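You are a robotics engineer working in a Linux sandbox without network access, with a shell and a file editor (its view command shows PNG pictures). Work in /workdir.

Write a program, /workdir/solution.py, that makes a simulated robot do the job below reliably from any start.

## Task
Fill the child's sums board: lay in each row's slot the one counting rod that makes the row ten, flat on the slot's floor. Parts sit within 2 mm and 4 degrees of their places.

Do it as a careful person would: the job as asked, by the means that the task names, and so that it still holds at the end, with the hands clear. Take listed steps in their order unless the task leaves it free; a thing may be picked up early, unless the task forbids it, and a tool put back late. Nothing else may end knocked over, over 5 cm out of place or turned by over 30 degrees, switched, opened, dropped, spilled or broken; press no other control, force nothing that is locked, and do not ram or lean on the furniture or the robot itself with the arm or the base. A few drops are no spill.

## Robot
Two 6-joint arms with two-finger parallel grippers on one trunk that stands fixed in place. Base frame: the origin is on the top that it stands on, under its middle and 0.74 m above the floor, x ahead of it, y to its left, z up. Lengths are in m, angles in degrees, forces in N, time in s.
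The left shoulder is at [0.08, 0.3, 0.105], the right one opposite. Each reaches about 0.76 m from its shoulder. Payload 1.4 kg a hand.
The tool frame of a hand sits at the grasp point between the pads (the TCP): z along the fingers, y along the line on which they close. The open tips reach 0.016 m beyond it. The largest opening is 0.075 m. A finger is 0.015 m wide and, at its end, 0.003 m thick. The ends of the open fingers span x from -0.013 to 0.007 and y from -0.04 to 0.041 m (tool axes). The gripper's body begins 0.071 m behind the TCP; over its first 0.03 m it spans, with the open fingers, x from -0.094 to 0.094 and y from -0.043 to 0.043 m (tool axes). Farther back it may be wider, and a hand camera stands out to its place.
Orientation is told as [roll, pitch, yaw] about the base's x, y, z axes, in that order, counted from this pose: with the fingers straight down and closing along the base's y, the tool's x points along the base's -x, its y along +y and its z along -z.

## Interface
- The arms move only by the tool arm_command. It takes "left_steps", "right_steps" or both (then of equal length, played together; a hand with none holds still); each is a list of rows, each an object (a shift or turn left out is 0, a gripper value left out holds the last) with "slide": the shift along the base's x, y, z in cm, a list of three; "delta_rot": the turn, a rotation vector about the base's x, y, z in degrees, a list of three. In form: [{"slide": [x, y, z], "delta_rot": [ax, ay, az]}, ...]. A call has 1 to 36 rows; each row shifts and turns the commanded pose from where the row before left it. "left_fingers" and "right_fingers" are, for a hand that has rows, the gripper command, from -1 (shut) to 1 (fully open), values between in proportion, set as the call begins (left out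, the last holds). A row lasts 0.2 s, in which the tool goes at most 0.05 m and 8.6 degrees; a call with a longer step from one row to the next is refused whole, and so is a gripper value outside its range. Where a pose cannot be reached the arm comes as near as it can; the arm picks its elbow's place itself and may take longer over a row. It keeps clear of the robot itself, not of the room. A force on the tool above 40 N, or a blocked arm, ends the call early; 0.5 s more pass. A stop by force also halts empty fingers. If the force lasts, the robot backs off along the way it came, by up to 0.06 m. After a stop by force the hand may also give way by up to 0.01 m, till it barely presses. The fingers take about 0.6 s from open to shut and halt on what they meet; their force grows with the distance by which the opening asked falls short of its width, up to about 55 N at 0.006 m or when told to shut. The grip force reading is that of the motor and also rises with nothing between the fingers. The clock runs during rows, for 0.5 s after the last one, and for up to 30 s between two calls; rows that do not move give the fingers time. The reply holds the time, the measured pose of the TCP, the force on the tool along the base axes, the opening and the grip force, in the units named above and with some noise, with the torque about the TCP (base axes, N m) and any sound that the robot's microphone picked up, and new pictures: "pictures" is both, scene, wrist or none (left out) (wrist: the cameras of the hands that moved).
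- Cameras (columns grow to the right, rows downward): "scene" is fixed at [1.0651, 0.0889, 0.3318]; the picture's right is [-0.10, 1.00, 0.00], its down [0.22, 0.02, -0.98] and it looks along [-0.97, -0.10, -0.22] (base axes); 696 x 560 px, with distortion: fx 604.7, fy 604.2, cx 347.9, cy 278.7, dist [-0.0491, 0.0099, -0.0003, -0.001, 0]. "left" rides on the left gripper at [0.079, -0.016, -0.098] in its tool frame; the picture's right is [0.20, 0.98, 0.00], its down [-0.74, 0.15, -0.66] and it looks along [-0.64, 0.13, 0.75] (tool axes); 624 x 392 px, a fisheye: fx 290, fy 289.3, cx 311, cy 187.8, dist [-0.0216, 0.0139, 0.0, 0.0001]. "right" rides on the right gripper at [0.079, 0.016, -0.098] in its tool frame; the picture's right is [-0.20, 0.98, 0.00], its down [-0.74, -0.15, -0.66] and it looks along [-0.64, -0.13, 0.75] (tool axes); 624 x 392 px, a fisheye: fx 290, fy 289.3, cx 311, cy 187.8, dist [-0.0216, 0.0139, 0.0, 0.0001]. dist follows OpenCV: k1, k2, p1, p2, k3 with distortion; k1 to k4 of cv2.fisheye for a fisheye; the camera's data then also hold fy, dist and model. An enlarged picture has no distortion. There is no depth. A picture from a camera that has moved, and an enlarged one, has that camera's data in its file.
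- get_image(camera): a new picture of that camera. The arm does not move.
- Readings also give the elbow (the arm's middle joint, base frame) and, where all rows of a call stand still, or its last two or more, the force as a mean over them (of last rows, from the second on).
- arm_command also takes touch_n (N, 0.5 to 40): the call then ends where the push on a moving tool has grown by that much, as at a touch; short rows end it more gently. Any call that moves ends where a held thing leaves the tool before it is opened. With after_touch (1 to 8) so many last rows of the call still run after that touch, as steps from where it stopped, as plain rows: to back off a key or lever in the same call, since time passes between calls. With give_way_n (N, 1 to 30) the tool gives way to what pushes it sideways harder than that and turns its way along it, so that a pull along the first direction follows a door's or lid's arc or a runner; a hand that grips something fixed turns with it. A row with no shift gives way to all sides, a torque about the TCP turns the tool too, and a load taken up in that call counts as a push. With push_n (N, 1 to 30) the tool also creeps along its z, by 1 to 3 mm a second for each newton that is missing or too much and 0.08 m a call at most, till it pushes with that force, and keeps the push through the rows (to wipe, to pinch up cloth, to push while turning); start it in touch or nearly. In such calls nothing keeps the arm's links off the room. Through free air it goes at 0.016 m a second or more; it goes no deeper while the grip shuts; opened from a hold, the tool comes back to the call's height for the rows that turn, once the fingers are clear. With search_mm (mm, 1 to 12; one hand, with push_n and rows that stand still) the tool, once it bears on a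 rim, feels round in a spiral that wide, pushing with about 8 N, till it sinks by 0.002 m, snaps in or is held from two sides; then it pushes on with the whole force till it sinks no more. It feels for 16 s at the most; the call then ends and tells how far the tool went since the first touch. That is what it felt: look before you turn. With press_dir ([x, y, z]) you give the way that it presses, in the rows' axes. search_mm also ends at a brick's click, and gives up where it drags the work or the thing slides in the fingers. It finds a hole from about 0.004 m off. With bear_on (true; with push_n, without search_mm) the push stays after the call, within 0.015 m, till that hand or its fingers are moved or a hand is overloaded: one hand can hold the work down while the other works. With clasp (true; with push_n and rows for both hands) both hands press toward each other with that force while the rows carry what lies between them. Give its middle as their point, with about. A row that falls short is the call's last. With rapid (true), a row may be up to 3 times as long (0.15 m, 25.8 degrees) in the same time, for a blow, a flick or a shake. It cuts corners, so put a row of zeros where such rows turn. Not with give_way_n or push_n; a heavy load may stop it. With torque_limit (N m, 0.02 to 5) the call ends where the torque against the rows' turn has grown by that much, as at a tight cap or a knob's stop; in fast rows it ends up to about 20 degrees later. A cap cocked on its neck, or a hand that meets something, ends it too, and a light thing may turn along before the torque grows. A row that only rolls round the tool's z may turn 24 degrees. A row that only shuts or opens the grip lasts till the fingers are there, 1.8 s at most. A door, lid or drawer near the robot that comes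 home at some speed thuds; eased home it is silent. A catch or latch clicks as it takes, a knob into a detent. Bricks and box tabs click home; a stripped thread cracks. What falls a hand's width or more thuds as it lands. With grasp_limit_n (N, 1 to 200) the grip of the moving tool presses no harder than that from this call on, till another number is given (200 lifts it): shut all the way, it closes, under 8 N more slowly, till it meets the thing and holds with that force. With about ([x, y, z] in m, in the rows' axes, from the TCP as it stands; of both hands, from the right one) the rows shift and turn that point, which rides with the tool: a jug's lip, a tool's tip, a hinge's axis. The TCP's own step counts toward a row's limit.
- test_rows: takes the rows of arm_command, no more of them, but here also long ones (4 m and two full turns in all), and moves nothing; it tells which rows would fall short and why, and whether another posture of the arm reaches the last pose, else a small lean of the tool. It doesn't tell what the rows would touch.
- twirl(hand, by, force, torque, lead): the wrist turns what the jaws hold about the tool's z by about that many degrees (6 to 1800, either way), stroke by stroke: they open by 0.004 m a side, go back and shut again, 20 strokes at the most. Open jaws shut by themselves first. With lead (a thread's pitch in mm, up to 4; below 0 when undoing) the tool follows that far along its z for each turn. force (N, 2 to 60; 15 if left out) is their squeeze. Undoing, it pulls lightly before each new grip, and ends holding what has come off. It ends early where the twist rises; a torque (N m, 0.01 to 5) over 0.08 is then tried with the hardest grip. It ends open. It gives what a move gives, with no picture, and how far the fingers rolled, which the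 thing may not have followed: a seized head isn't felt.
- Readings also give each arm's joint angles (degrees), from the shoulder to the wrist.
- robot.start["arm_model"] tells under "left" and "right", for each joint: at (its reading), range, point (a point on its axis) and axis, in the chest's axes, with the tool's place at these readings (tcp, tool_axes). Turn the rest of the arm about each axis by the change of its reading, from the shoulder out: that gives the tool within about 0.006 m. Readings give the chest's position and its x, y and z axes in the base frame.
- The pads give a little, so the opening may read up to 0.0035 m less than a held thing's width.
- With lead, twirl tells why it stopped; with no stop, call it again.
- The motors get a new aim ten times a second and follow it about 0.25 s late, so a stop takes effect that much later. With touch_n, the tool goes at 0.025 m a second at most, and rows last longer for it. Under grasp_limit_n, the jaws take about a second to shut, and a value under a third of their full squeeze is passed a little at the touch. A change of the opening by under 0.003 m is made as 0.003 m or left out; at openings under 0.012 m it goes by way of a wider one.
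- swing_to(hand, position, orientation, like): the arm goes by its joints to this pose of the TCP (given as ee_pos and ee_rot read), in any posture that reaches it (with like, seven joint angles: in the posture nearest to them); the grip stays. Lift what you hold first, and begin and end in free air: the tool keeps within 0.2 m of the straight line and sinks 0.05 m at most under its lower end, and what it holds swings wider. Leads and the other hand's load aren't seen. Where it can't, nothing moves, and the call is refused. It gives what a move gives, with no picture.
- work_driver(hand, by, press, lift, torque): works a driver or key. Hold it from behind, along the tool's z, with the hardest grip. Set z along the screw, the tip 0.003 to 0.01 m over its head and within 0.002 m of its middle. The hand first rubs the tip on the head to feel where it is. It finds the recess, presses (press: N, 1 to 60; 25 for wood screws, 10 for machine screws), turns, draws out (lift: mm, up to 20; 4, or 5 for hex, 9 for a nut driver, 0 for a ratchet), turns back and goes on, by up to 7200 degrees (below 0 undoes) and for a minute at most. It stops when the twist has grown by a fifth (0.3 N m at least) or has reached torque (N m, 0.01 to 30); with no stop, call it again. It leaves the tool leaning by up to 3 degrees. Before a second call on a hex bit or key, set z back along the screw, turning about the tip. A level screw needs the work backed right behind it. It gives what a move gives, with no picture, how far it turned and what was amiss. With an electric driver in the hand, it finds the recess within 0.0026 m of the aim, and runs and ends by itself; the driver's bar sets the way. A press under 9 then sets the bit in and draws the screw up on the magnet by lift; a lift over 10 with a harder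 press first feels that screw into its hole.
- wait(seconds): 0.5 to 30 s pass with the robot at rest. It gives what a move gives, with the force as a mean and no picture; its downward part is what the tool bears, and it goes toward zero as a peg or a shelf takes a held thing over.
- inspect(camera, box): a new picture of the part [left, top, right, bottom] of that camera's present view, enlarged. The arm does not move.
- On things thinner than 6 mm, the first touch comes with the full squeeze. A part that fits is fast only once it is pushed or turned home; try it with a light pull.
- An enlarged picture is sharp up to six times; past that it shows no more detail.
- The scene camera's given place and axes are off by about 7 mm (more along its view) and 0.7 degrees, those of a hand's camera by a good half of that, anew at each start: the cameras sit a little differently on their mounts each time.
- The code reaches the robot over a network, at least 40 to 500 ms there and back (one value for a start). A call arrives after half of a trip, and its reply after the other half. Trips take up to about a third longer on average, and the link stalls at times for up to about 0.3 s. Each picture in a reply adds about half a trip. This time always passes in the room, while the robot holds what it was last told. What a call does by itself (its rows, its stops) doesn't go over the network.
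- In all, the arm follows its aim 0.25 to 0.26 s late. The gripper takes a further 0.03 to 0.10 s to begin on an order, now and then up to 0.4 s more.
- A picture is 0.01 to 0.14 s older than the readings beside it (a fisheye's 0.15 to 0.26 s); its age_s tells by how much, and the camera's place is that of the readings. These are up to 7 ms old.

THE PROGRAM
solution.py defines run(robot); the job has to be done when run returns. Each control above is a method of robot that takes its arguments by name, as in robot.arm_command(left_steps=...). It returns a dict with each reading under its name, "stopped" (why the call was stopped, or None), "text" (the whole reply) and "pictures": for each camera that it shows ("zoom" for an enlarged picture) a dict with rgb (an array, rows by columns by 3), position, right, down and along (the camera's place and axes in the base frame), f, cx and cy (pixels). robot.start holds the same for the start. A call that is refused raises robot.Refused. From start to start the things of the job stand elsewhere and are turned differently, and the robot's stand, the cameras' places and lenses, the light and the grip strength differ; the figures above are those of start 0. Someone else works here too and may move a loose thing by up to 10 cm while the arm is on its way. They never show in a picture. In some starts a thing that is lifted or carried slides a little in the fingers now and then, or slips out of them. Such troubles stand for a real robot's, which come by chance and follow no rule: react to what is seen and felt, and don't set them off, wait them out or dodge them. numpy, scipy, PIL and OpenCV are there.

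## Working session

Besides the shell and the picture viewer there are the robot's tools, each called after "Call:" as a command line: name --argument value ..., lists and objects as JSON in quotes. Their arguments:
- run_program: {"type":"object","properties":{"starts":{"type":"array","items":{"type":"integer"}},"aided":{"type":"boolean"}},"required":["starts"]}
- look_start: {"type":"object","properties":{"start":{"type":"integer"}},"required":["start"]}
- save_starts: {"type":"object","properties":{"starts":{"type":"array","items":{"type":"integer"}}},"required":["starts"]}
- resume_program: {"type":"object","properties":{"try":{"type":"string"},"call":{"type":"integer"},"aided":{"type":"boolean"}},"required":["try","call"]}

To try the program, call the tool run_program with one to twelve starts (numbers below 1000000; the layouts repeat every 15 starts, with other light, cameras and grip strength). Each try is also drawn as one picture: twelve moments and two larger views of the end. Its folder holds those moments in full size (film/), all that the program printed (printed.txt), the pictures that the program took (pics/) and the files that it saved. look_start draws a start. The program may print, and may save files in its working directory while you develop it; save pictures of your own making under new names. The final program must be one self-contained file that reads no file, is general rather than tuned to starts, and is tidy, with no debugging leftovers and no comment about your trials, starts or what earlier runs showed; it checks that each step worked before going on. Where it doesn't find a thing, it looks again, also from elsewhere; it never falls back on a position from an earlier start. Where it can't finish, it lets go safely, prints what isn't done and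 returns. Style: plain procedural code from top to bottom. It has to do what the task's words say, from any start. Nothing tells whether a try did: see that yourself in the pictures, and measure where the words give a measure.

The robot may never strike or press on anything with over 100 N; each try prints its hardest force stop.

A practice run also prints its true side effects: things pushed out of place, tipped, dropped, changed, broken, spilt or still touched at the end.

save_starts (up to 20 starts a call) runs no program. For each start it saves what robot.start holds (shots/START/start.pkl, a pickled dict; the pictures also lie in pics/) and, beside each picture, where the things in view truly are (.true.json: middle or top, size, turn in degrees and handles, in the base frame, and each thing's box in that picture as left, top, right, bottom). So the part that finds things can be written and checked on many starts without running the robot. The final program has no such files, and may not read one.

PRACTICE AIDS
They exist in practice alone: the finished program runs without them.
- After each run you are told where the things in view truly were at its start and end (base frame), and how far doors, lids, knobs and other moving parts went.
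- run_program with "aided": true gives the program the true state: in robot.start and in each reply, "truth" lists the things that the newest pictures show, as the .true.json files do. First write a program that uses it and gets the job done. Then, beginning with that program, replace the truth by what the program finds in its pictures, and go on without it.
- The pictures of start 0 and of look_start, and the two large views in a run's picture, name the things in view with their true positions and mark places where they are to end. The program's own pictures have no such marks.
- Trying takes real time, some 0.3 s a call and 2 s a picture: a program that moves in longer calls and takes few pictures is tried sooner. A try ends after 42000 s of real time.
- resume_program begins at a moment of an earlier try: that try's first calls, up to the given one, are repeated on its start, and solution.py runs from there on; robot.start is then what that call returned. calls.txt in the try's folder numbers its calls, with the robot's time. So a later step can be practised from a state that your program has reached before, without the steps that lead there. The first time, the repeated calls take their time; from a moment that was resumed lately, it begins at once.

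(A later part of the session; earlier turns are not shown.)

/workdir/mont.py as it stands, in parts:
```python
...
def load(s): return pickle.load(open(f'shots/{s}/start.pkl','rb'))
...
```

View /workdir/v/lay.png

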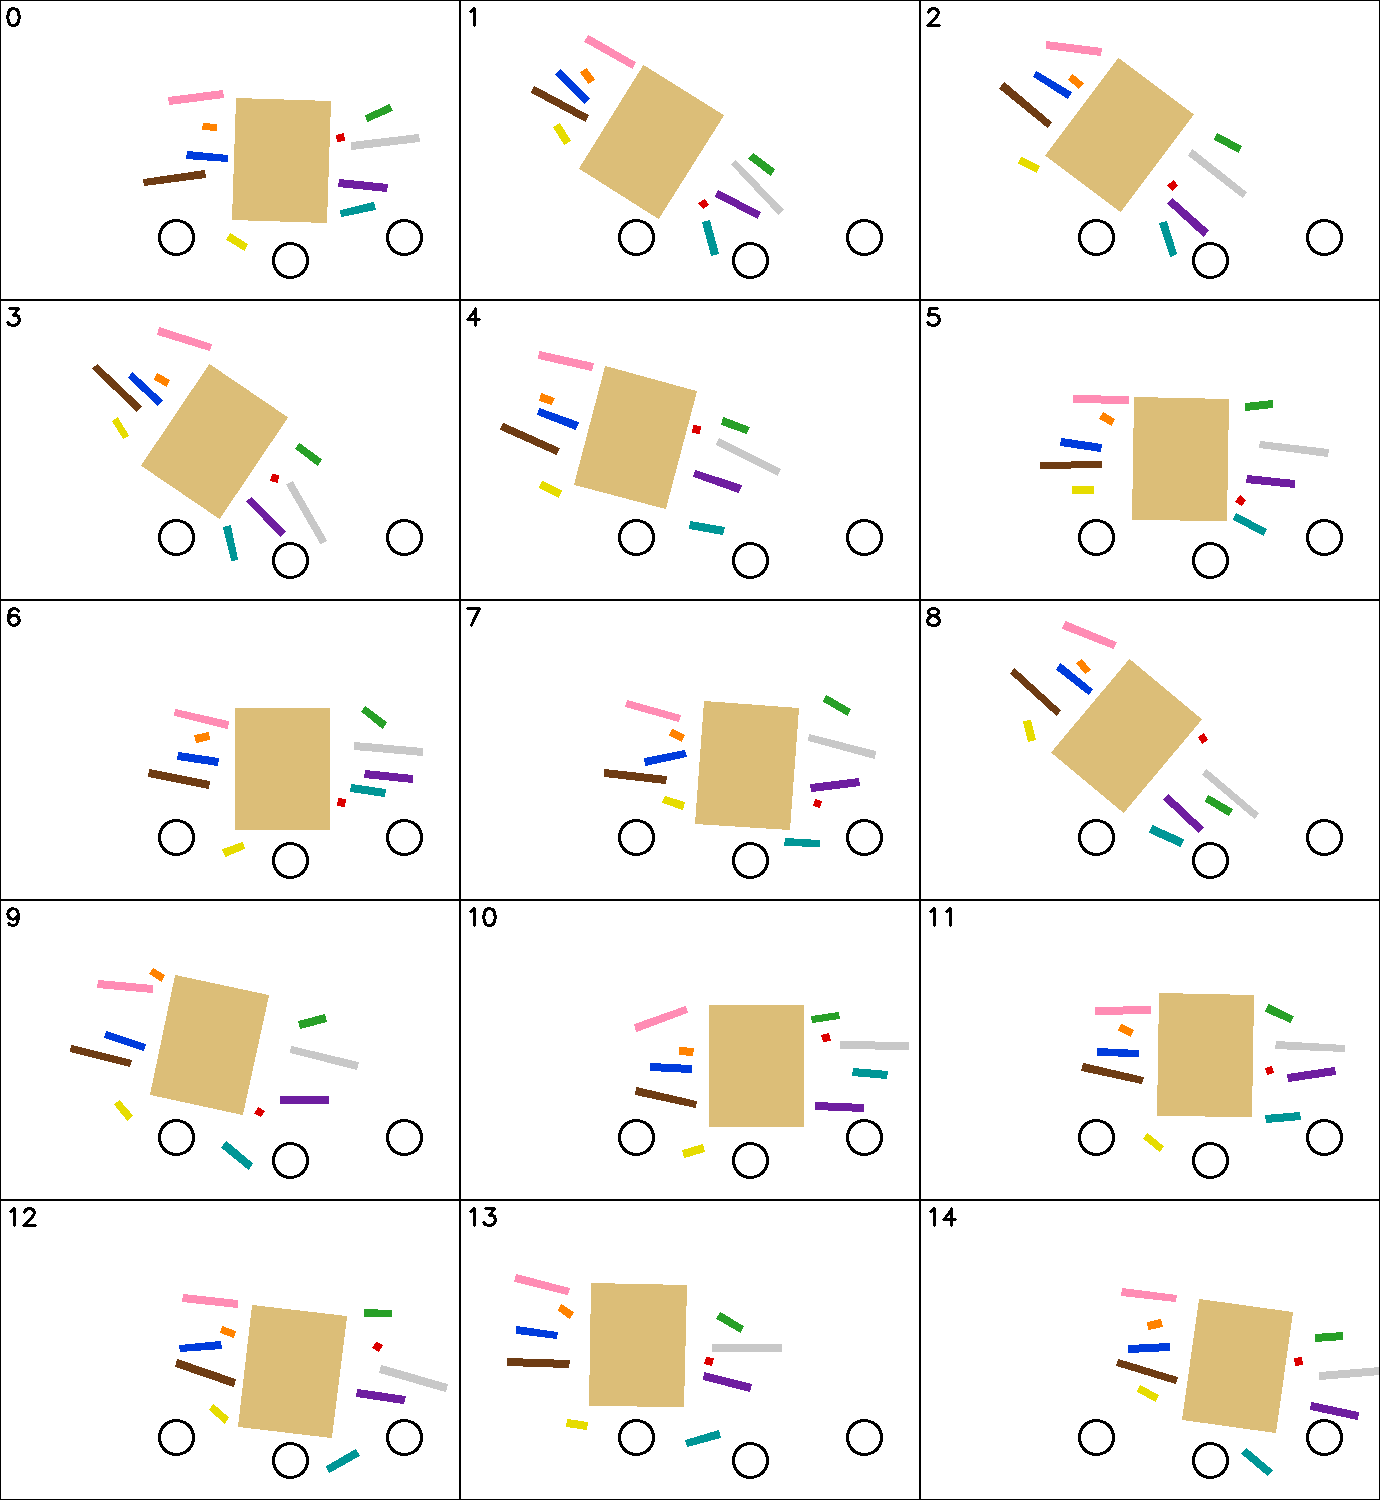

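Call:
look_start --start 11

```text
t: 0.0
left_ee_pos: [0.396, 0.294, 0.1163]
left_ee_rot: [-0.7, 1.0, 0.1]
left_force: [-0.3, -0.7, -0.2]
left_ft_torque: [-0.01, -0.03, -0.02]
left_opening: 0.0751
left_grasp_force: 0.1
left_joint angles: [0.6, 25.2, 0.0, 75.9, 79.9, 89.3, 0.6]
left_elbow: [0.192, 0.2989, 0.344]
right_ee_pos: [0.4004, -0.2944, 0.1213]
right_ee_rot: [0.5, 0.4, 0.0]
right_force: [0.0, 0.1, -1.0]
right_ft_torque: [0.01, -0.02, -0.02]
right_opening: 0.0751
right_grasp_force: 0.0
right_joint angles: [0.6, 25.7, 0.0, 73.8, 80.9, 89.5, 0.6]
right_elbow: [0.1948, -0.299, 0.3429]
chest position: [0.0001, 0.0, 0.1052]
chest axes: [[1.0, 0.0, 0.0], [0.0, 1.0, 0.0], [0.0, 0.0, 1.0]]
pictures: runs/002_start11/pics/000_scene.png, runs/002_start11/pics/000_right.png, runs/002_start11/pics/000_left.png
```

View /workdir/runs/002_start11/pics/000_scene.png

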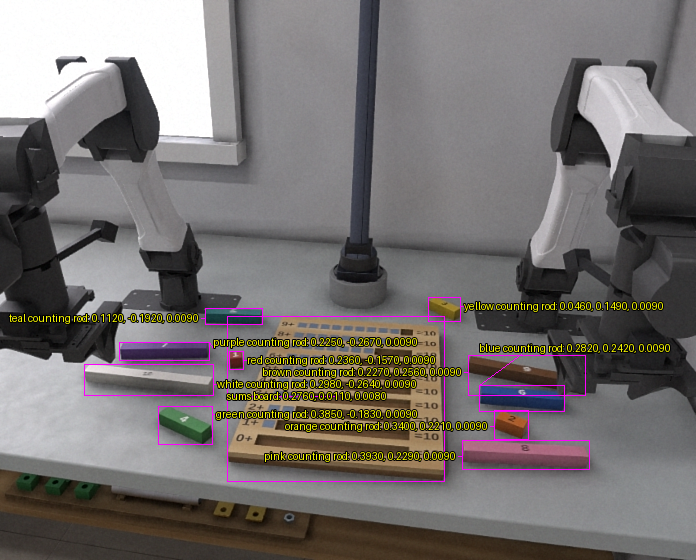

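```bash
cd /workdir; cat > solution.py <<'E'
import numpy as np, pickle
from scipy.spatial.transform import Rotation as Rot
R0=np.diag([-1.,1,-1])
def rot(rpy): return Rot.from_euler('xyz',rpy,degrees=True).as_matrix()@R0
def run(robot):
    log=[]
    print([m for m in dir(robot) if not m.startswith('_')])
    cmd={h:[np.array(robot.start[h+'_ee_pos']),rot(robot.start[h+'_ee_rot'])] for h in('left','right')}
    def go(h,p,rpy,fingers=None,pic='wrist',hold=2):
        p=np.array(p,float);R=rot(rpy)
        d=p-cmd[h][0];rv=Rot.from_matrix(R@cmd[h][1].T).as_rotvec(degrees=True)
        n=int(max(np.linalg.norm(d)/0.03,np.linalg.norm(rv)/7))+1
        rows=[{'slide':list(d*100/n),'delta_rot':list(rv/n)}]*n+[{}]*hold
        kw={h+'_steps':rows}
        t=robot.test_rows(**kw); print('TEST',t)
        if fingers is not None: kw[h+'_fingers']=fingers
        r=robot.arm_command(pictures=pic,**kw)
        cmd[h]=[p,R]
        print(h,p,rpy,'->',r[h+'_ee_pos'],r[h+'_ee_rot'],r[h+'_joint angles'],r[h+'_force'],r['stopped'],r['t'])
        log.append(('go',h,p,rpy,r))
        return r
    def zoom(c,box):
        r=robot.inspect(camera=c,box=box); log.append(('zoom',c,box,r))
        print({k:v for k,v in r['pictures']['zoom'].items() if k!='rgb'},r['pictures']['zoom']['rgb'].shape, r['text'])
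    r=go('left',[0.27,0.0,0.14],[0,0,-90],pic='both')
    print(r['text'])
    r=go('left',[0.27,0.0,0.16],[25,0,-90],pic='both')
    r=go('left',[0.27,0.0,0.16],[-25,0,-90],pic='both')
    zoom('left',[150,0,470,200])
    r=go('left',[0.27,-0.05,0.10],[0,0,-90],pic='both')
    zoom('left',[150,0,470,200])
    r=go('left',[0.27,0.05,0.06],[0,0,-90],fingers=-0.4,pic='both')
    zoom('left',[210,40,410,240])
    zoom('scene',[300,200,600,440])
    r=go('left',[0.27,0.05,0.06],[0,0,-90],fingers=-1,pic='both')
    zoom('left',[260,110,360,210])
    pickle.dump(log,open('log.pkl','wb'))
E
```

```text
(no output)
```

Call:
run_program --starts '[0]' --aided true

```text
start 0: the program ran to its end; ended at 16 s after 17 calls; force stops 0; side effects: none; picture: runs/003_start0/film.png
truly, at the start (base frame, m): sums board middle [0.262, 0.022, 0.008], turned 88.0 degrees; red counting rod middle [0.322, -0.133, 0.009], turned 102.0 degrees; orange counting rod middle [0.35, 0.211, 0.009], turned 86.0 degrees; yellow counting rod middle [0.048, 0.139, 0.009], turned 58.0 degrees; green counting rod middle [0.387, -0.234, 0.009], turned 115.0 degrees; teal counting rod middle [0.132, -0.178, 0.009], turned 102.0 degrees; blue counting rod middle [0.272, 0.218, 0.009], turned 85.0 degrees; purple counting rod middle [0.196, -0.192, 0.009], turned 84.0 degrees; pink counting rod middle [0.428, 0.248, 0.009], turned 97.0 degrees; brown counting rod middle [0.215, 0.304, 0.009], turned 98.0 degrees; white counting rod middle [0.311, -0.251, 0.009], turned 97.0 degrees
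truly, at the end (base frame, m): sums board middle [0.262, 0.022, 0.008], turned 88.0 degrees; red counting rod middle [0.322, -0.133, 0.009], turned 102.0 degrees; orange counting rod middle [0.35, 0.211, 0.009], turned 86.0 degrees; yellow counting rod middle [0.048, 0.139, 0.009], turned 58.0 degrees; green counting rod middle [0.387, -0.234, 0.009], turned 115.0 degrees; teal counting rod middle [0.132, -0.178, 0.009], turned 102.0 degrees; blue counting rod middle [0.272, 0.218, 0.009], turned 85.0 degrees; purple counting rod middle [0.196, -0.192, 0.009], turned 84.0 degrees; pink counting rod middle [0.428, 0.248, 0.009], turned 97.0 degrees; brown counting rod middle [0.215, 0.304, 0.009], turned 98.0 degrees; white counting rod middle [0.311, -0.251, 0.009], turned 97.0 degrees; clamp leaflet middle [0.06, 0.198, -0.247], turned 88.0 degrees
18, -0.9755]), 'along': array([-0.9707, -0.0965, -0.2201]), 'f': 1386.9, 'cx': 110.0, 'cy': 184.5, 'age_s': 0.07} (562, 696, 3) 2.29 times; it has an f, cx and cy of its own
TEST {'stopped': None, 'text': 'every row is in reach', 'every row is in reach': '', 'truth': [{'name': 'sums board', 'centre': [0.262, 0.022, 0.008], 'size': [0.248, 0.32, 0.016], 'yaw': 88.0, 'tilt': 0, 'foot_top_z': [0.0, 0.016]}, {'name': 'red counting rod', 'centre': [0.322, -0.133, 0.009], 'size': [0.018, 0.018, 0.018], 'yaw': 102.0, 'tilt': 0, 'foot_top_z': [0.0, 0.018]}, {'name': 'orange counting rod', 'centre': [0.35, 0.211, 0.009], 'size': [0.036, 0.018, 0.018], 'yaw': 86.0, 'tilt': 0, 'foot_top_z': [0.0, 0.018]}, {'name': 'yellow counting rod', 'centre': [0.048, 0.139, 0.009], 'size': [0.054, 0.018, 0.018], 'yaw': 58.0, 'tilt': 0, 'foot_top_z': [0.0, 0.018]}, {'name': 'green counting rod', 'centre': [0.387, -0.234, 0.009], 'size': [0.072, 0.018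, 0.018], 'yaw': 115.0, 'tilt': 0, 'foot_top_z': [0.0, 0.018]}, {'name': 'teal counting rod', 'centre': [0.132, -0.178, 0.009], 'size': [0.09, 0.018, 0.018], 'yaw': 102.0, 'tilt': 0, 'foot_top_z': [0.0, 0.018]}, {'name': 'blue counting rod', 'centre': [0.272, 0.218, 0.009], 'size': [0.108, 0.018, 0.018], 'yaw': 85.0, 'tilt': 0, 'foot_top_z': [0.0, 0.018]}, {'name': 'purple counting rod', 'centre': [0.196, -0.192, 0.009], 'size': [0.126, 0.018, 0.018], 'yaw': 84.0, 'tilt': 0, 'foot_top_z': [0.0, 0.018]}, {'name': 'pink counting rod', 'centre': [0.428, 0.248, 0.009], 'size': [0.144, 0.018, 0.018], 'yaw': 97.0, 'tilt': 0, 'foot_top_z': [0.0, 0.018]}, {'name': 'brown counting rod', 'centre': [0.215, 0.304, 0.009], 'size': [0.162, 0.018, 0.018], 'yaw': 98.0, 'tilt': 0, 'foot_top_z': [0.0, 0.018]}, {'name': 'white counting rod', 'centre': [0.311, -0.251, 0.009], 'size': [0.18, 0.018, 0.018], 'yaw': 97.0, 'tilt': 0, 'foot_top_z': [0.0, 0.018]}, {'name': 'clamp leaflet', 'centre': [0.06, 0.198, -0.247], 'size': [0.42, 0.193, 0.265], 'yaw': 88.0, 'tilt': 0, 'foot_top_z': [-0.38, -0.115]}], 'pictures': {}}
left [0.27 0.05 0.06] [0, 0, -90] -> [0.2686, 0.0497, 0.0566] [30.1, 0.6, -90.1] [67.0, 11.0, 0.0, 114.1, 42.6, 117.7, -26.3] [-0.2, -3.0, -0.6] None 15.5
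{'position': array([0.2062, 0.1285, 0.1346]), 'right': array([0.8476, 0.1946, 0.4936]), 'down': array([-0.1988, -0.7461,  0.6356]), 'along': array([ 0.4919, -0.6368, -0.5937]), 'f': 1744.4, 'cx': 318.1, 'cy': 487.5, 'age_s': 0.241} (624, 624, 3) 6.02 times; it has an f, cx and cy of its own
```

```bash
cd /workdir/runs/003_start0; ls . pics film; cut -c1-330 printed.txt; cat calls.txt | cut -c1-200 | head -8
```

```text
.:
calls.txt
film
film.png
log.pkl
pics
printed.txt
solution.py

film:
00_0s.png
01_4s.png
02_4s.png
03_6s.png
04_8s.png
05_8s.png
06_11s.png
07_11s.png
08_13s.png
09_15s.png
10_15s.png
11_16s.png

pics:
000_left.json
000_left.png
000_right.json
000_right.png
000_scene.json
000_scene.png
002_left.json
002_left.png
002_scene.json
002_scene.png
004_left.json
004_left.png
004_scene.json
004_scene.png
006_left.json
006_left.png
006_scene.json
006_scene.png
007_zoom.json
007_zoom.png
009_left.json
009_left.png
009_scene.json
009_scene.png
010_zoom.json
010_zoom.png
012_left.json
012_left.png
012_scene.json
012_scene.png
013_zoom.json
013_zoom.png
014_zoom.json
014_zoom.png
016_left.json
016_left.png
016_scene.json
016_scene.png
017_zoom.json
017_zoom.png
['Refused', 'start']
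TEST {'stopped': None, 'text': 'every row is in reach', 'every row is in reach': '', 'truth': [{'name': 'sums board', 'centre': [0.262, 0.022, 0.008], 'size': [0.248, 0.32, 0.016], 'yaw': 88.0, 'tilt': 0, 'foot_top_z': [0.0, 0.016]}, {'name': 'red counting rod', 'centre': [0.322, -0.133, 0.009], 'size': [0.018, 0.018, 0.018], 'y
left [0.27 0.   0.14] [0, 0, -90] -> [0.2703, -0.0022, 0.1421] [-0.1, -1.1, -89.1] [58.4, 30.6, 0.0, 61.6, 86.9, 89.4, -30.8] [-1.3, 4.1, -1.8] None 3.8
t: 3.8
left_ee_pos: [0.2703, -0.0022, 0.1421]
left_ee_rot: [-0.1, -1.1, -89.1]
left_force: [-1.3, 4.1, -1.8]
left_mean force: [-2.57, 4.81, -2.23]
left_ft_torque: [-0.08, 0.0, 0.02]
left_opening: 0.0749
left_grasp_force: 0.1
left_joint angles: [58.4, 30.6, 0.0, 61.6, 86.9, 89.4, -30.8]
left_elbow: [0.1409, 0.169, 0.3321]
right_ee_pos: [0.3937, -0.2941, 0.1254]
right_ee_rot: [0.7, 2.1, -0.1]
right_force: [-0.3, 0.0, 0.4]
right_mean force: [0.44, -0.07, 0.18]
right_ft_torque: [-0.03, -0.01, 0.04]
right_opening: 0.0749
right_grasp_force: 0.0
right_joint angles: [0.6, 25.9, 0.0, 72.9, 83.3, 89.3, 0.7]
right_elbow: [0.1949, -0.2991, 0.3421]
left joints allow a turn about the tool's z of: [80.0, -10.0]
chest position: [0.0001, 0.0, 0.1051]
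chest axes: [[1.0, 0.0, 0.0], [0.0, 1.0, 0.0], [0.0, 0.0, 1.0]]
TEST {'stopped': None, 'text': 'every row is in reach', 'every row is in reach': '', 'truth': [{'name': 'sums board', 'centre': [0.262, 0.022, 0.008], 'size': [0.248, 0.32, 0.016], 'yaw': 88.0, 'tilt': 0, 'foot_top_z': [0.0, 0.016]}, {'name': 'red counting rod', 'centre': [0.322, -0.133, 0.009], 'size': [0.018, 0.018, 0.018], 'y
left [0.27 0.   0.16] [25, 0, -90] -> [0.2702, -0.0001, 0.1557] [24.1, 0.9, -90.1] [67.7, 20.5, 0.0, 77.0, 73.7, 112.5, -24.4] [0.2, -3.4, 0.9] None 6.1
TEST {'stopped': None, 'text': 'left hand would fall short: row 4, 5, 6, 7, 8 (row 4: joint 4 at its end (1 is at the shoulder); short by 0.001 m and 5.0 degrees; no clear posture reaches the last pose from here; it does with the tool turned by [0.0, -30.0, 0.0] degrees about the base axes)', 'left hand would fall short': 'row 4
left [0.27 0.   0.16] [-25, 0, -90] -> [0.2692, -0.0009, 0.1611] [6.1, -0.9, -90.1] [60.7, 27.8, 0.0, 61.7, 86.8, 94.9, -29.4] [-1.8, 3.1, -2.2] None 8.0
{'position': array([0.2438, 0.08  , 0.2559]), 'right': array([0.9739, 0.2029, 0.1023]), 'down': array([ 0.0807, -0.7297,  0.679 ]), 'along': array([ 0.2125, -0.653 , -0.727 ]), 'f': 415.4, 'cx': 314.4, 'cy': 485.9, 'age_s': 0.22} (624, 624, 3) 1.43 times; it has an f, cx and cy of its own
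TEST {'stopped': None, 'text': 'every row is in reach', 'every row is in reach': '', 'truth': [{'name': 'sums board', 'centre': [0.262, 0.022, 0.008], 'size': [0.248, 0.32, 0.016], 'yaw': 88.0, 'tilt': 0, 'foot_top_z': [0.0, 0.016]}, {'name': 'red counting rod', 'centre': [0.322, -0.133, 0.009], 'size': [0.018, 0.018, 0.018], 'y
left [ 0.27 -0.05  0.1 ] [0, 0, -90] -> [0.2715, -0.0481, 0.1057] [30.0, -0.8, -90.1] [71.8, 28.2, 0.0, 78.9, 61.9, 118.1, -20.8] [0.4, 0.4, 1.5] None 10.6
{'position': array([0.2092, 0.0323, 0.1819]), 'right': array([0.8485, 0.2072, 0.4869]), 'down': array([-0.1972, -0.7301,  0.6543]), 'along': array([ 0.4911, -0.6512, -0.5787]), 'f': 415.4, 'cx': 314.4, 'cy': 485.9, 'age_s': 0.226} (624, 624, 3) 1.43 times; it has an f, cx and cy of its own
TEST {'stopped': None, 'text': 'every row is in reach', 'every row is in reach': '', 'truth': [{'name': 'sums board', 'centre': [0.262, 0.022, 0.008], 'size': [0.248, 0.32, 0.016], 'yaw': 88.0, 'tilt': 0, 'foot_top_z': [0.0, 0.016]}, {'name': 'red counting rod', 'centre': [0.322, -0.133, 0.009], 'size': [0.018, 0.018, 0.018], 'y
left [0.27 0.05 0.06] [0, 0, -90] -> [0.2691, 0.05, 0.0571] [30.4, 0.7, -90.1] [67.1, 11.0, 0.0, 114.1, 42.6, 118.0, -26.3] [0.7, -2.5, 0.6] None 13.1
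{'position': array([0.2064, 0.1285, 0.135 ]), 'right': array([0.845 , 0.1937, 0.4984]), 'down': array([-0.202 , -0.7475,  0.6328]), 'along': array([ 0.4951, -0.6354, -0.5925]), 'f': 780.7, 'cx': 315.4, 'cy': 468.7, 'age_s': 0.222} (624, 624, 3) 2.69 times; it has an f, cx and cy of its own
{'position': array([1.0651, 0.0889, 0.3318]), 'right': array([-0.0989,  0.9951,  0.    ]), 'down': array([ 0.219 ,  0.0218, -0.9755]), 'along': array([-0.9707, -0.0965, -0.2201]), 'f': 1386.9, 'cx': 110.0, 'cy': 184.5, 'age_s': 0.07} (562, 696, 3) 2.29 times; it has an f, cx and cy of its own
TEST {'stopped': None, 'text': 'every row is in reach', 'every row is in reach': '', 'truth': [{'name': 'sums board', 'centre': [0.262, 0.022, 0.008], 'size': [0.248, 0.32, 0.016], 'yaw': 88.0, 'tilt': 0, 'foot_top_z': [0.0, 0.016]}, {'name': 'red counting rod', 'centre': [0.322, -0.133, 0.009], 'size': [0.018, 0.018, 0.018], 'y
left [0.27 0.05 0.06] [0, 0, -90] -> [0.2686, 0.0497, 0.0566] [30.1, 0.6, -90.1] [67.0, 11.0, 0.0, 114.1, 42.6, 117.7, -26.3] [-0.2, -3.0, -0.6] None 15.5
{'position': array([0.2062, 0.1285, 0.1346]), 'right': array([0.8476, 0.1946, 0.4936]), 'down': array([-0.1988, -0.7461,  0.6356]), 'along': array([ 0.4919, -0.6368, -0.5937]), 'f': 1744.4, 'cx': 318.1, 'cy': 487.5, 'age_s': 0.241} (624, 624, 3) 6.02 times; it has an f, cx and cy of its own
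1 0.1 s test_rows
2 3.8 s arm_command
3 4.2 s test_rows
4 6.1 s arm_command
5 6.5 s test_rows
6 8.0 s arm_command
7 8.3 s inspect
8 8.7 s test_rows
```

View /workdir/runs/003_start0/film.png

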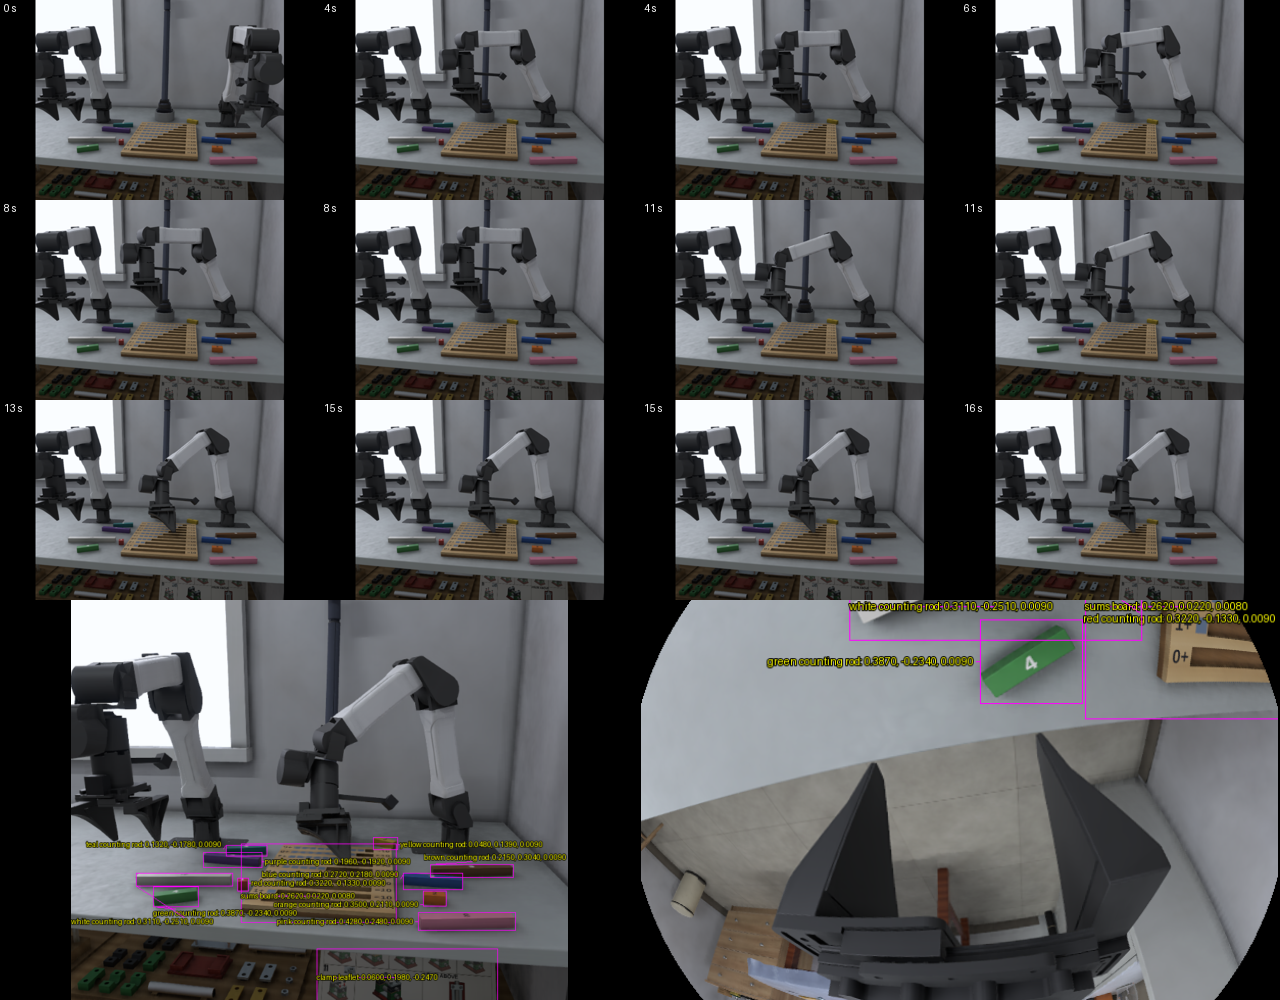

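```bash
cd /workdir/runs/003_start0/pics; python3 -c "
import cv2,numpy as np
r=lambda n:cv2.imread(n+'.png')
a=np.hstack([r('002_left'),r('006_left')]);b=np.hstack([r('012_left'),r('016_left')]);c=np.hstack([r('007_zoom'),r('013_zoom')])
cv2.imwrite('/workdir/v/a.png',np.vstack([a,b,c]))"
```

```text
(no output)
```

View /workdir/v/a.png

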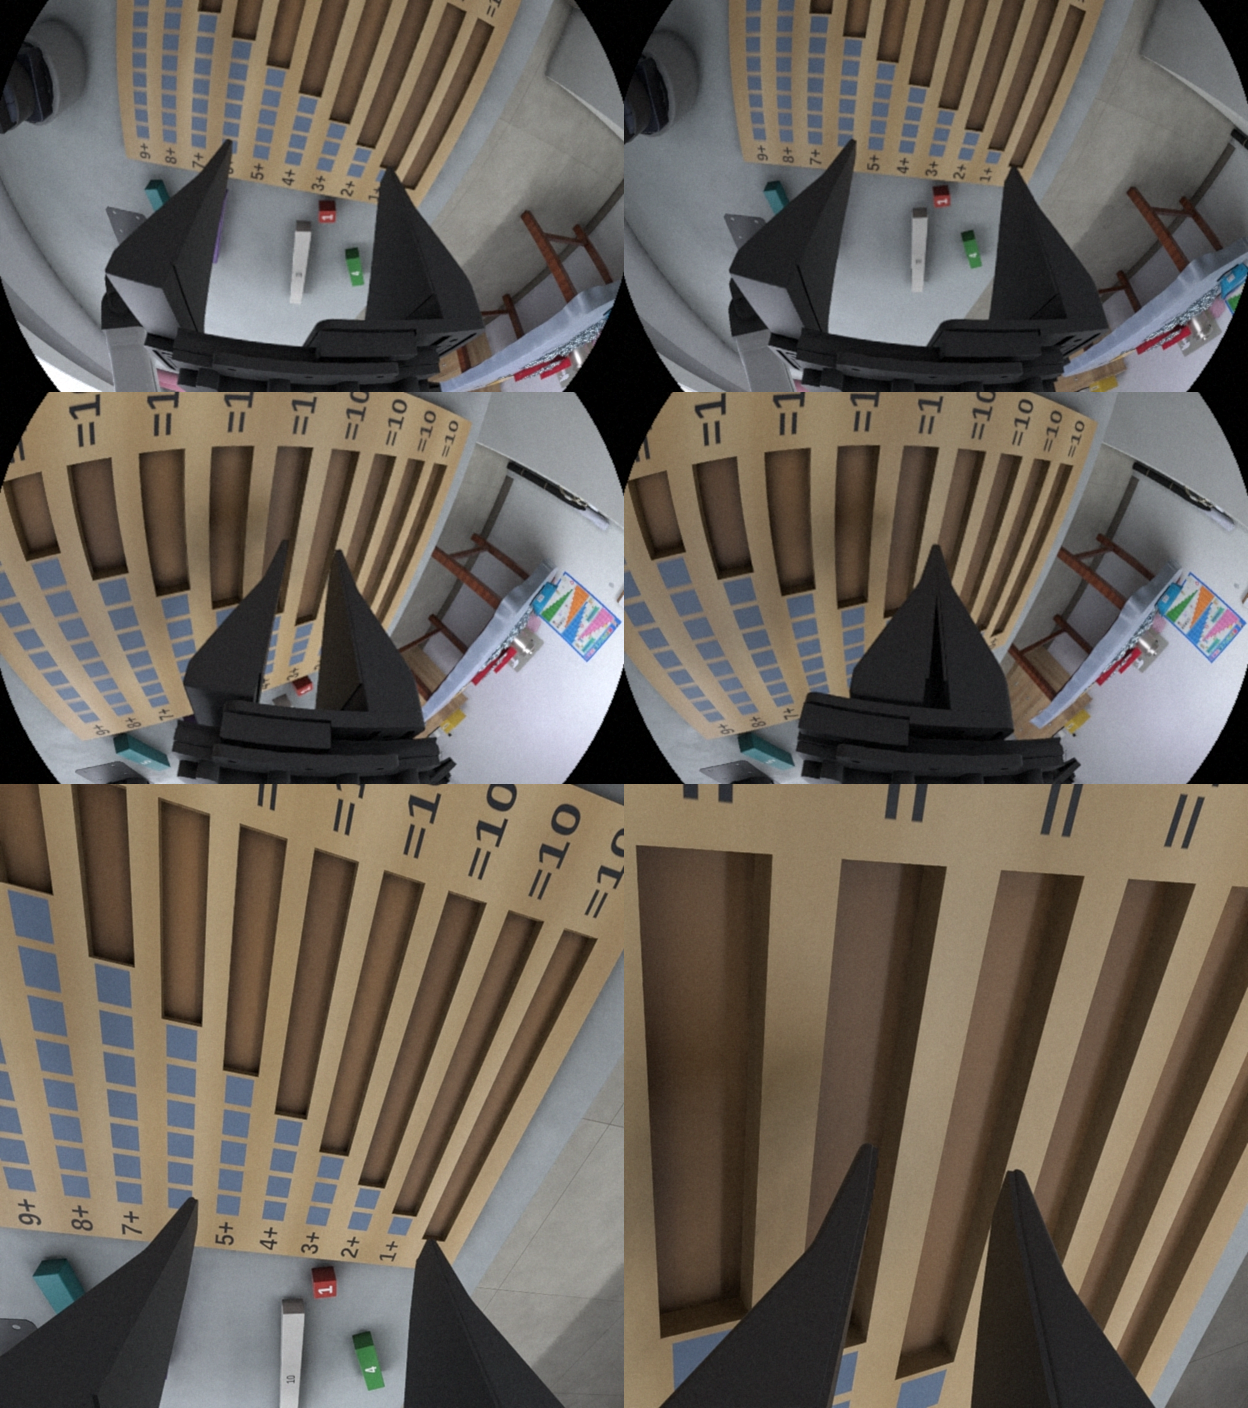

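View /workdir/runs/003_start0/pics/014_zoom.png

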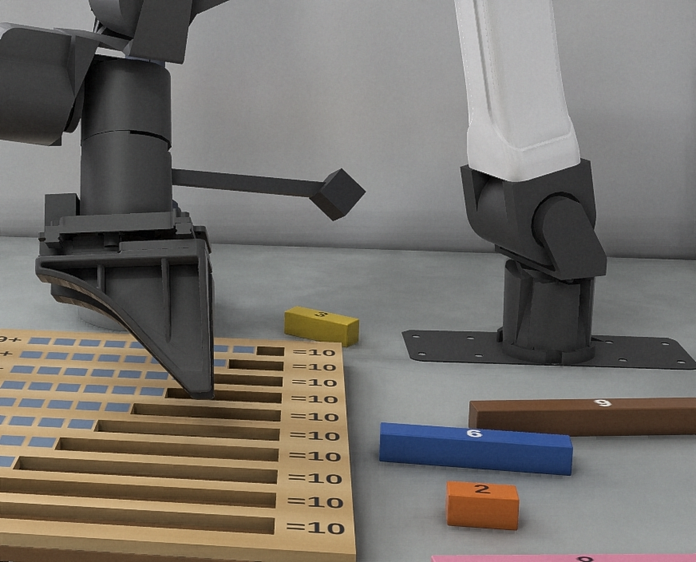

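```bash
cd /workdir; cat > geo.py <<'E'
import numpy as np, cv2, pickle
from scipy.spatial.transform import Rotation as Rot
def T(R=np.eye(3),p=(0,0,0)):
    M=np.eye(4);M[:3,:3]=R;M[:3,3]=p;return M
def inv(M): return T(M[:3,:3].T,-M[:3,:3].T@M[:3,3])
def Rz(a): return Rot.from_euler('z',a,degrees=True).as_matrix()
def ap(M,P): return np.asarray(P)@M[:3,:3].T+M[:3,3]
def campose(p):
    R=np.array([p['right'],p['down'],p['along']]).T
    return T(Rot.from_matrix(R).as_matrix(),p['position'])
def proj(p,X):
    X=np.asarray(X,float);m=p.get('model');f=p['f'];fy=p.get('fy',f)
    if m=='fisheye':
        r=np.hypot(X[...,0],X[...,1]);th=np.arctan2(r,X[...,2]);k=p['dist'];t2=th*th
        s=th*(1+t2*(k[0]+t2*(k[1]+t2*(k[2]+t2*k[3]))))/np.maximum(r,1e-12)
        x,y=X[...,0]*s,X[...,1]*s
    else:
        x,y=X[...,0]/X[...,2],X[...,1]/X[...,2]
        if m=='radial':
            k1,k2,p1,p2,k3=p['dist'];r2=x*x+y*y;s=1+r2*(k1+r2*(k2+r2*k3))
            x,y=x*s+2*p1*x*y+p2*(r2+2*x*x),y*s+p1*(r2+2*y*y)+2*p2*x*y
    return np.stack([f*x+p['cx'],fy*y+p['cy']],-1)
def rect(p,CB,u0,u1,v0,v1,res,z=0.016):
    U,V=np.meshgrid(np.arange(u0,u1,res),np.arange(v1,v0,-res))
    X=ap(CB,np.stack([U,V,U*0+z],-1));px=proj(p,X).astype(np.float32)
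    return cv2.remap(p['rgb'],px[...,0],px[...,1],cv2.INTER_CUBIC)
E
python3 -c "
from geo import *
log=pickle.load(open('runs/003_start0/log.pkl','rb'))
B=T(Rz(88),[.262,.022,0])
ims=[]
for i,k in((3,'zoom'),(2,'left'),(5,'zoom'),(6,'left')):
    p=log[i][-1]['pictures'][k]
    ims.append(rect(p,inv(campose(p))@B,-.14,.14,-.18,.18,.0006))
cv2.imwrite('v/a.png',np.vstack([np.hstack(ims[:2]),np.hstack(ims[2:])])[...,::-1])
"
```

```text
(no output)
```

View /workdir/v/a.png

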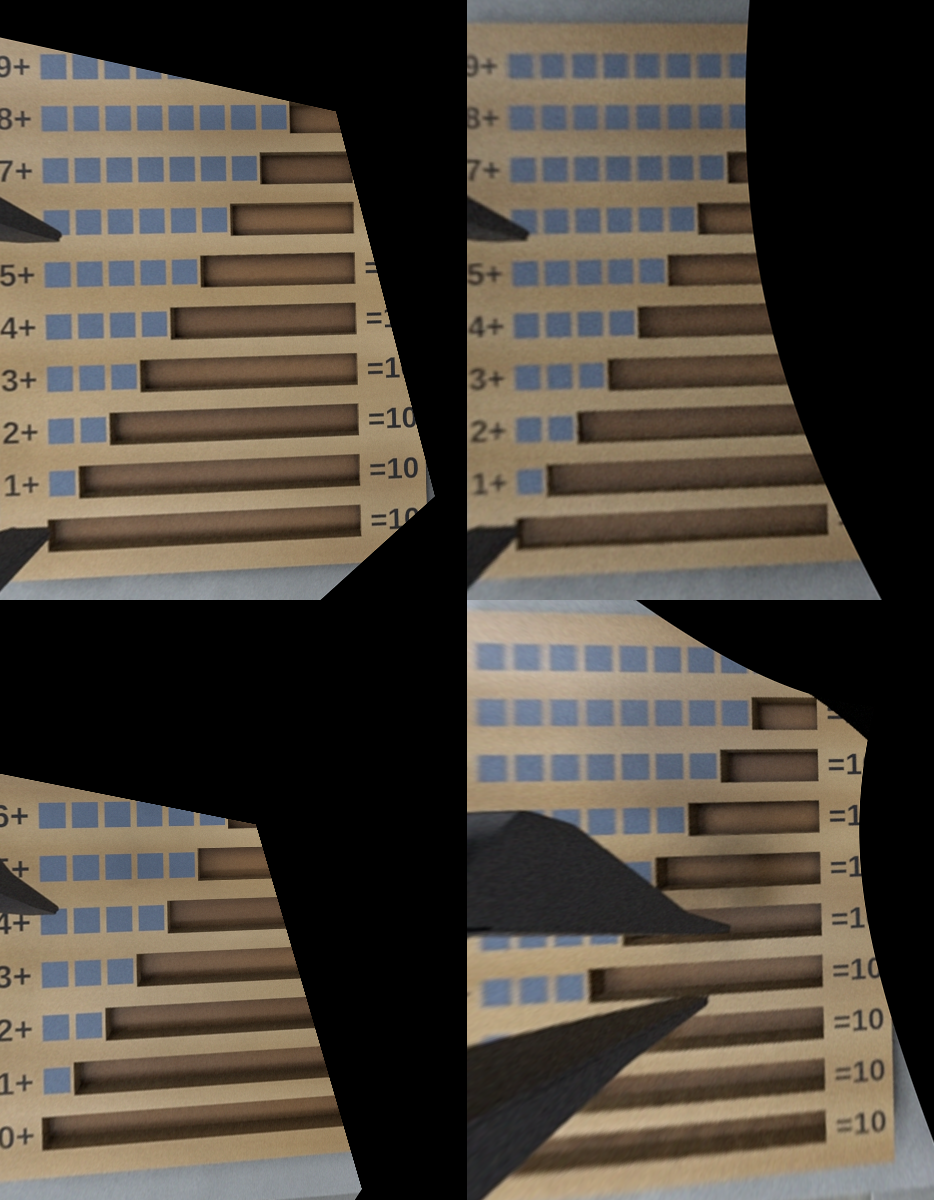

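```bash
cd /workdir; cat > fitboard.py <<'E'
from geo import *
from scipy.optimize import least_squares
from scipy.ndimage import map_coordinates, gaussian_filter1d
log=pickle.load(open('runs/003_start0/log.pkl','rb'))
names='pitch sq squ0 slotw endR endL sqv Wl Wr Ht Hb'.split()
g0=np.array([.030,.0145,0.0,.019,.0005,.0005,0.,.124,.124,.16,.16])
def segs(g):
    pitch,sq,squ0,sw,eR,eL,sqv,Wl,Wr,Ht,Hb=g
    S=[]
    def box(u0,u1,v0,v1,k):
        S.extend([(u0,v0,u1,v0,k),(u1,v0,u1,v1,k),(u1,v1,u0,v1,k),(u0,v1,u0,v0,k)])
    for n in range(10):
        v=(n-4.5)*pitch
        box(-.09+n*.018-eL,.09+eR,v-sw/2,v+sw/2,0)
        for j in range(n):
            u=-.081+j*.018
            box(u-sq/2,u+sq/2,v+sqv-sq/2,v+sqv+sq/2,1)
    box(-Wl,Wr,-Hb,Ht,2)
    return np.array(S)
S0=segs(g0);idx=[];tt=[]
for i,s in enumerate(S0):
    L=np.hypot(s[2]-s[0],s[3]-s[1]);n=max(3,int(L/.003))
    m=.002/L
    for t in np.linspace(m,1-m,n): idx.append(i);tt.append(t)
idx=np.array(idx);tt=np.array(tt)[:,None];kind=S0[idx,4]
def pts(g):
    S=segs(g)[idx];P=S[:,:2]*(1-tt)+S[:,2:4]*tt;d=S[:,2:4]-S[:,:2];d/=np.linalg.norm(d,axis=1)[:,None]
    return np.c_[P,np.zeros(len(P))],np.c_[-d[:,1],d[:,0],np.zeros(len(P))]
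def upd(M,x): return M@T(Rot.from_rotvec(x[:3]).as_matrix(),x[3:6])
def measure(p,M,g,rng):
    P,N=pts(g);a=proj(p,ap(M,P));Tn=np.c_[N[:,1],-N[:,0],N[:,2]]
    t=proj(p,ap(M,P+Tn*1e-4))-a;n=np.c_[-t[:,1],t[:,0]];n/=np.linalg.norm(n,axis=1)[:,None]
    b=proj(p,ap(M,P+N*1e-4))-a;n*=np.sign((n*b).sum(1))[:,None]
    s=np.arange(-rng-2,rng+2.01,.25);Q=a[:,None]+n[:,None]*s[None,:,None]
    im=p['rgb'].astype(float);h,w=im.shape[:2]
    ch=[map_coordinates(im[...,c],[Q[...,1],Q[...,0]],order=1) for c in range(3)]
    F=np.where(kind[:,None]==1,ch[2]-ch[0],np.where(kind[:,None]==0,-ch[1],ch[0]-ch[2]))
    D=gaussian_filter1d(F,3,axis=1,order=1)[:,8:-8]*4;k=D.argmax(1).clip(1,D.shape[1]-2);i=np.arange(len(k))
    y0,y1,y2=D[i,k-1],D[i,k],D[i,k+1];o=s[8:-8][k]+.25*np.clip(.5*(y0-y2)/np.minimum(y0-2*y1+y2,-1e-9),-1,1)
    ok=(y1>7)&(a[:,0]>8)&(a[:,0]<w-8)&(a[:,1]>8)&(a[:,1]<h-8)&(ap(M,P)[:,2]>0)
    return a+n*o[:,None],n,ok
p=log[3][-1]['pictures']['zoom']
obj=np.array([[.036,.0845,0],[.036,.0655,0],[.09,-.1255,0],[.09,-.1445,0],[.09,.0545,0],[.09,.0355,0],[-.072,-.0955,0],[-.072,-.1145,0]])
img=np.array([[88,174],[135,181],[565,145],[596,155],[160,13],[208,22],[393,427],[418,431]],float)
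B=T(Rz(88),[.262,.022,0.016])
M0=inv(campose(p))@B
r=least_squares(lambda x:(proj(p,ap(upd(M0,x),obj))-img).ravel(),np.zeros(6));print(r.fun.round(1),r.x)
M=upd(M0,r.x);g=g0.copy()
for rng in(6,4,3,2,2):
    q,n,ok=measure(p,M,g,rng)
    f=lambda x:np.r_[((proj(p,ap(upd(M,x),pts(g+x[6:])[0]))-q)*n).sum(1)[ok],x[6:]*10]
    r=least_squares(f,np.zeros(6+len(g)),loss='cauchy',f_scale=.4,x_scale=1e-3);M=upd(M,r.x);g=g+r.x[6:]
    print(ok.sum(),np.median(abs(r.fun)).round(3),dict(zip(names,(g*1000).round(2).tolist())))
E=campose(p)@M@inv(B);print('err',Rot.from_matrix(E[:3,:3]).as_rotvec(degrees=True),(B@inv(M))[:3,3]-campose(p)[:3,3])
cv2.imwrite('v/a.png',rect(p,M,-.14,.14,-.18,.18,.0004,0)[...,::-1])
g1=g.copy()
p=log[7][-1]['pictures']['zoom']
obj=np.array([[.0905,.0545,0],[.0905,.0355,0],[.0905,.0245,0],[.0905,.0055,0],[.0905,-.0055,0],[.0905,-.0245,0],[0.0175,.0545,0],[-.0185,-.0055,0]])
img=np.array([[13,62],[148,71],[218,75],[322,82],[377,87],[459,93],[37,554],[276,594]],float)
for sh in(0,-.03):
  o=obj+[0,sh,0];o[6:,0]+=sh*.6
  M0=inv(campose(p))@B
  r=least_squares(lambda x:(proj(p,ap(upd(M0,x),o))-img).ravel(),np.zeros(6));print(r.fun.round(1),r.x)
  M=upd(M0,r.x);g=g1.copy()
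  for rng in(6,4,3,2,2):
    q,n,ok=measure(p,M,g,rng)
    f=lambda x:np.r_[((proj(p,ap(upd(M,x),pts(g+x[6:])[0]))-q)*n).sum(1)[ok],x[6:]*10,x[6]*1e6]
    r=least_squares(f,np.zeros(6+len(g)),loss='cauchy',f_scale=.4,x_scale=1e-3);M=upd(M,r.x);g=g+r.x[6:]
  print(ok.sum(),np.median(abs(r.fun)).round(3),dict(zip(names,(g*1000).round(2).tolist())))
  E=campose(p)@M@inv(B);print('err',Rot.from_matrix(E[:3,:3]).as_rotvec(degrees=True),(B@inv(M))[:3,3]-campose(p)[:3,3])
E
python3 fitboard.py
```

```text
[-1.2 -2.9 -0.5  1.1 -0.5 -1.5  1.  -0.8 -1.9 -2.6  3.7  5.9 -0.5  0.7
 -0.6 -0.4] [ 0.02776263  0.04004438  0.02272483 -0.016636    0.00148953  0.00839602]
1433 0.076 {'pitch': 29.99, 'sq': 14.52, 'squ0': 0.0, 'slotw': 18.83, 'endR': 1.02, 'endL': -0.22, 'sqv': 0.01, 'Wl': 116.47, 'Wr': 123.35, 'Ht': 19.43, 'Hb': 160.09}
1491 0.074 {'pitch': 30.0, 'sq': 14.52, 'squ0': 0.0, 'slotw': 18.84, 'endR': 1.03, 'endL': -0.22, 'sqv': 0.01, 'Wl': 117.29, 'Wr': 123.51, 'Ht': 19.46, 'Hb': 160.11}
1490 0.074 {'pitch': 30.0, 'sq': 14.52, 'squ0': 0.0, 'slotw': 18.84, 'endR': 1.03, 'endL': -0.22, 'sqv': 0.01, 'Wl': 117.29, 'Wr': 123.51, 'Ht': 19.49, 'Hb': 160.11}
1490 0.075 {'pitch': 30.0, 'sq': 14.52, 'squ0': 0.0, 'slotw': 18.84, 'endR': 1.03, 'endL': -0.22, 'sqv': 0.01, 'Wl': 117.29, 'Wr': 123.51, 'Ht': 19.49, 'Hb': 160.11}
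1490 0.075 {'pitch': 30.0, 'sq': 14.52, 'squ0': 0.0, 'slotw': 18.84, 'endR': 1.03, 'endL': -0.22, 'sqv': 0.01, 'Wl': 117.29, 'Wr': 123.51, 'Ht': 19.49, 'Hb': 160.11}
err [-2.46220137 -0.02604714  1.30918826] [ 0.00478853  0.00800369 -0.0029835 ]
[-5.3 -0.8  5.2  0.5  5.1  1.4  3.4  1.6 -1.   0.2 -7.2 -0.5 -6.3 -0.8
  7.7 -3. ] [ 0.14674788  0.13059434 -0.01263443 -0.01438177 -0.01929922  0.02269704]
406 0.068 {'pitch': 30.0, 'sq': 14.76, 'squ0': 0.0, 'slotw': 18.96, 'endR': 19.59, 'endL': -0.59, 'sqv': -0.24, 'Wl': 117.29, 'Wr': 123.51, 'Ht': 19.49, 'Hb': 160.11}
err [-3.06184568 -0.13686002  1.26339109] [-0.02211935  0.03233142 -0.00197104]
[-0.2  0.1  0.4  0.1 -0.8  0.6  0.2  0.6 -0.7 -0.8  1.1 -1.3  2.2 -0.9
 -2.8  1.8] [-0.01171115  0.05948502  0.02587153 -0.01768699  0.00285883  0.00824298]
496 0.076 {'pitch': 30.0, 'sq': 14.76, 'squ0': 0.0, 'slotw': 18.97, 'endR': 1.59, 'endL': -0.59, 'sqv': -0.24, 'Wl': 118.9, 'Wr': 126.51, 'Ht': 19.14, 'Hb': 159.99}
err [-3.06149932 -0.13638103  1.26381698] [ 0.00723079  0.01329651 -0.00197248]
```

```bash
cd /workdir; cat > solution.py <<'E'
import numpy as np, pickle
from scipy.spatial.transform import Rotation as Rot
R0=np.diag([-1.,1,-1])
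def rot(rpy): return Rot.from_euler('xyz',rpy,degrees=True).as_matrix()@R0
def run(robot):
    log=[]
    cmd={h:[np.array(robot.start[h+'_ee_pos']),rot(robot.start[h+'_ee_rot'])] for h in('left','right')}
    def go(h,p,rpy,fingers=None,pic='none',hold=0,tag=''):
        p=np.array(p,float);R=rot(rpy)
        d=p-cmd[h][0];rv=Rot.from_matrix(R@cmd[h][1].T).as_rotvec(degrees=True)
        n=int(max(np.linalg.norm(d)/0.03,np.linalg.norm(rv)/7))+1
        rows=[{'slide':list(d*100/n),'delta_rot':list(rv/n)}]*n+[{}]*hold
        kw={h+'_steps':rows}
        if fingers is not None: kw[h+'_fingers']=fingers
        r=robot.arm_command(pictures=pic,**kw)
        cmd[h]=[p,R]
        log.append((tag,h,p,rpy,r))
        return r
    go('left',[0.27,0.05,0.12],[0,0,-90],fingers=-0.45,hold=2)
    p=np.array([0.27,0.05,0.05]);o=np.array([0,0,-90.])
    go('left',p,o,tag='first')
    for i in range(5):
        r=robot.wait(seconds=1); log.append(('wait','left',p.copy(),o.copy(),r))
    seq=[2,4,6,8,6,4,2,0,-2,-4,-6,-8,-6,-4,-2,0]
    for ax in range(3):
        for i,s in enumerate(seq):
            q=p.copy();q[ax]+=s/1000
            go('left',q,o,pic='wrist' if i%2 else 'none',hold=2,tag='p%d'%ax)
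    for i,s in enumerate(seq):
        go('left',p,o+[0,0,s/4],pic='wrist' if i%2 else 'none',hold=2,tag='yaw')
    pickle.dump(log,open('log.pkl','wb'))
E
cat > show.py <<'E'
import pickle,sys,numpy as np
np.set_printoptions(precision=1,suppress=True,linewidth=200)
for tag,h,p,o,r in pickle.load(open(sys.argv[1]+'/log.pkl','rb')):
    print(tag,r['t'],(p-[.27,.05,.05])*1000,o[2]+90,'->',(np.array(r[h+'_ee_pos'])-[.27,.05,.05])*1000,r[h+'_ee_rot'],r[h+'_joint angles'],r[h+'_force'])
E
```

```text
(no output)
```

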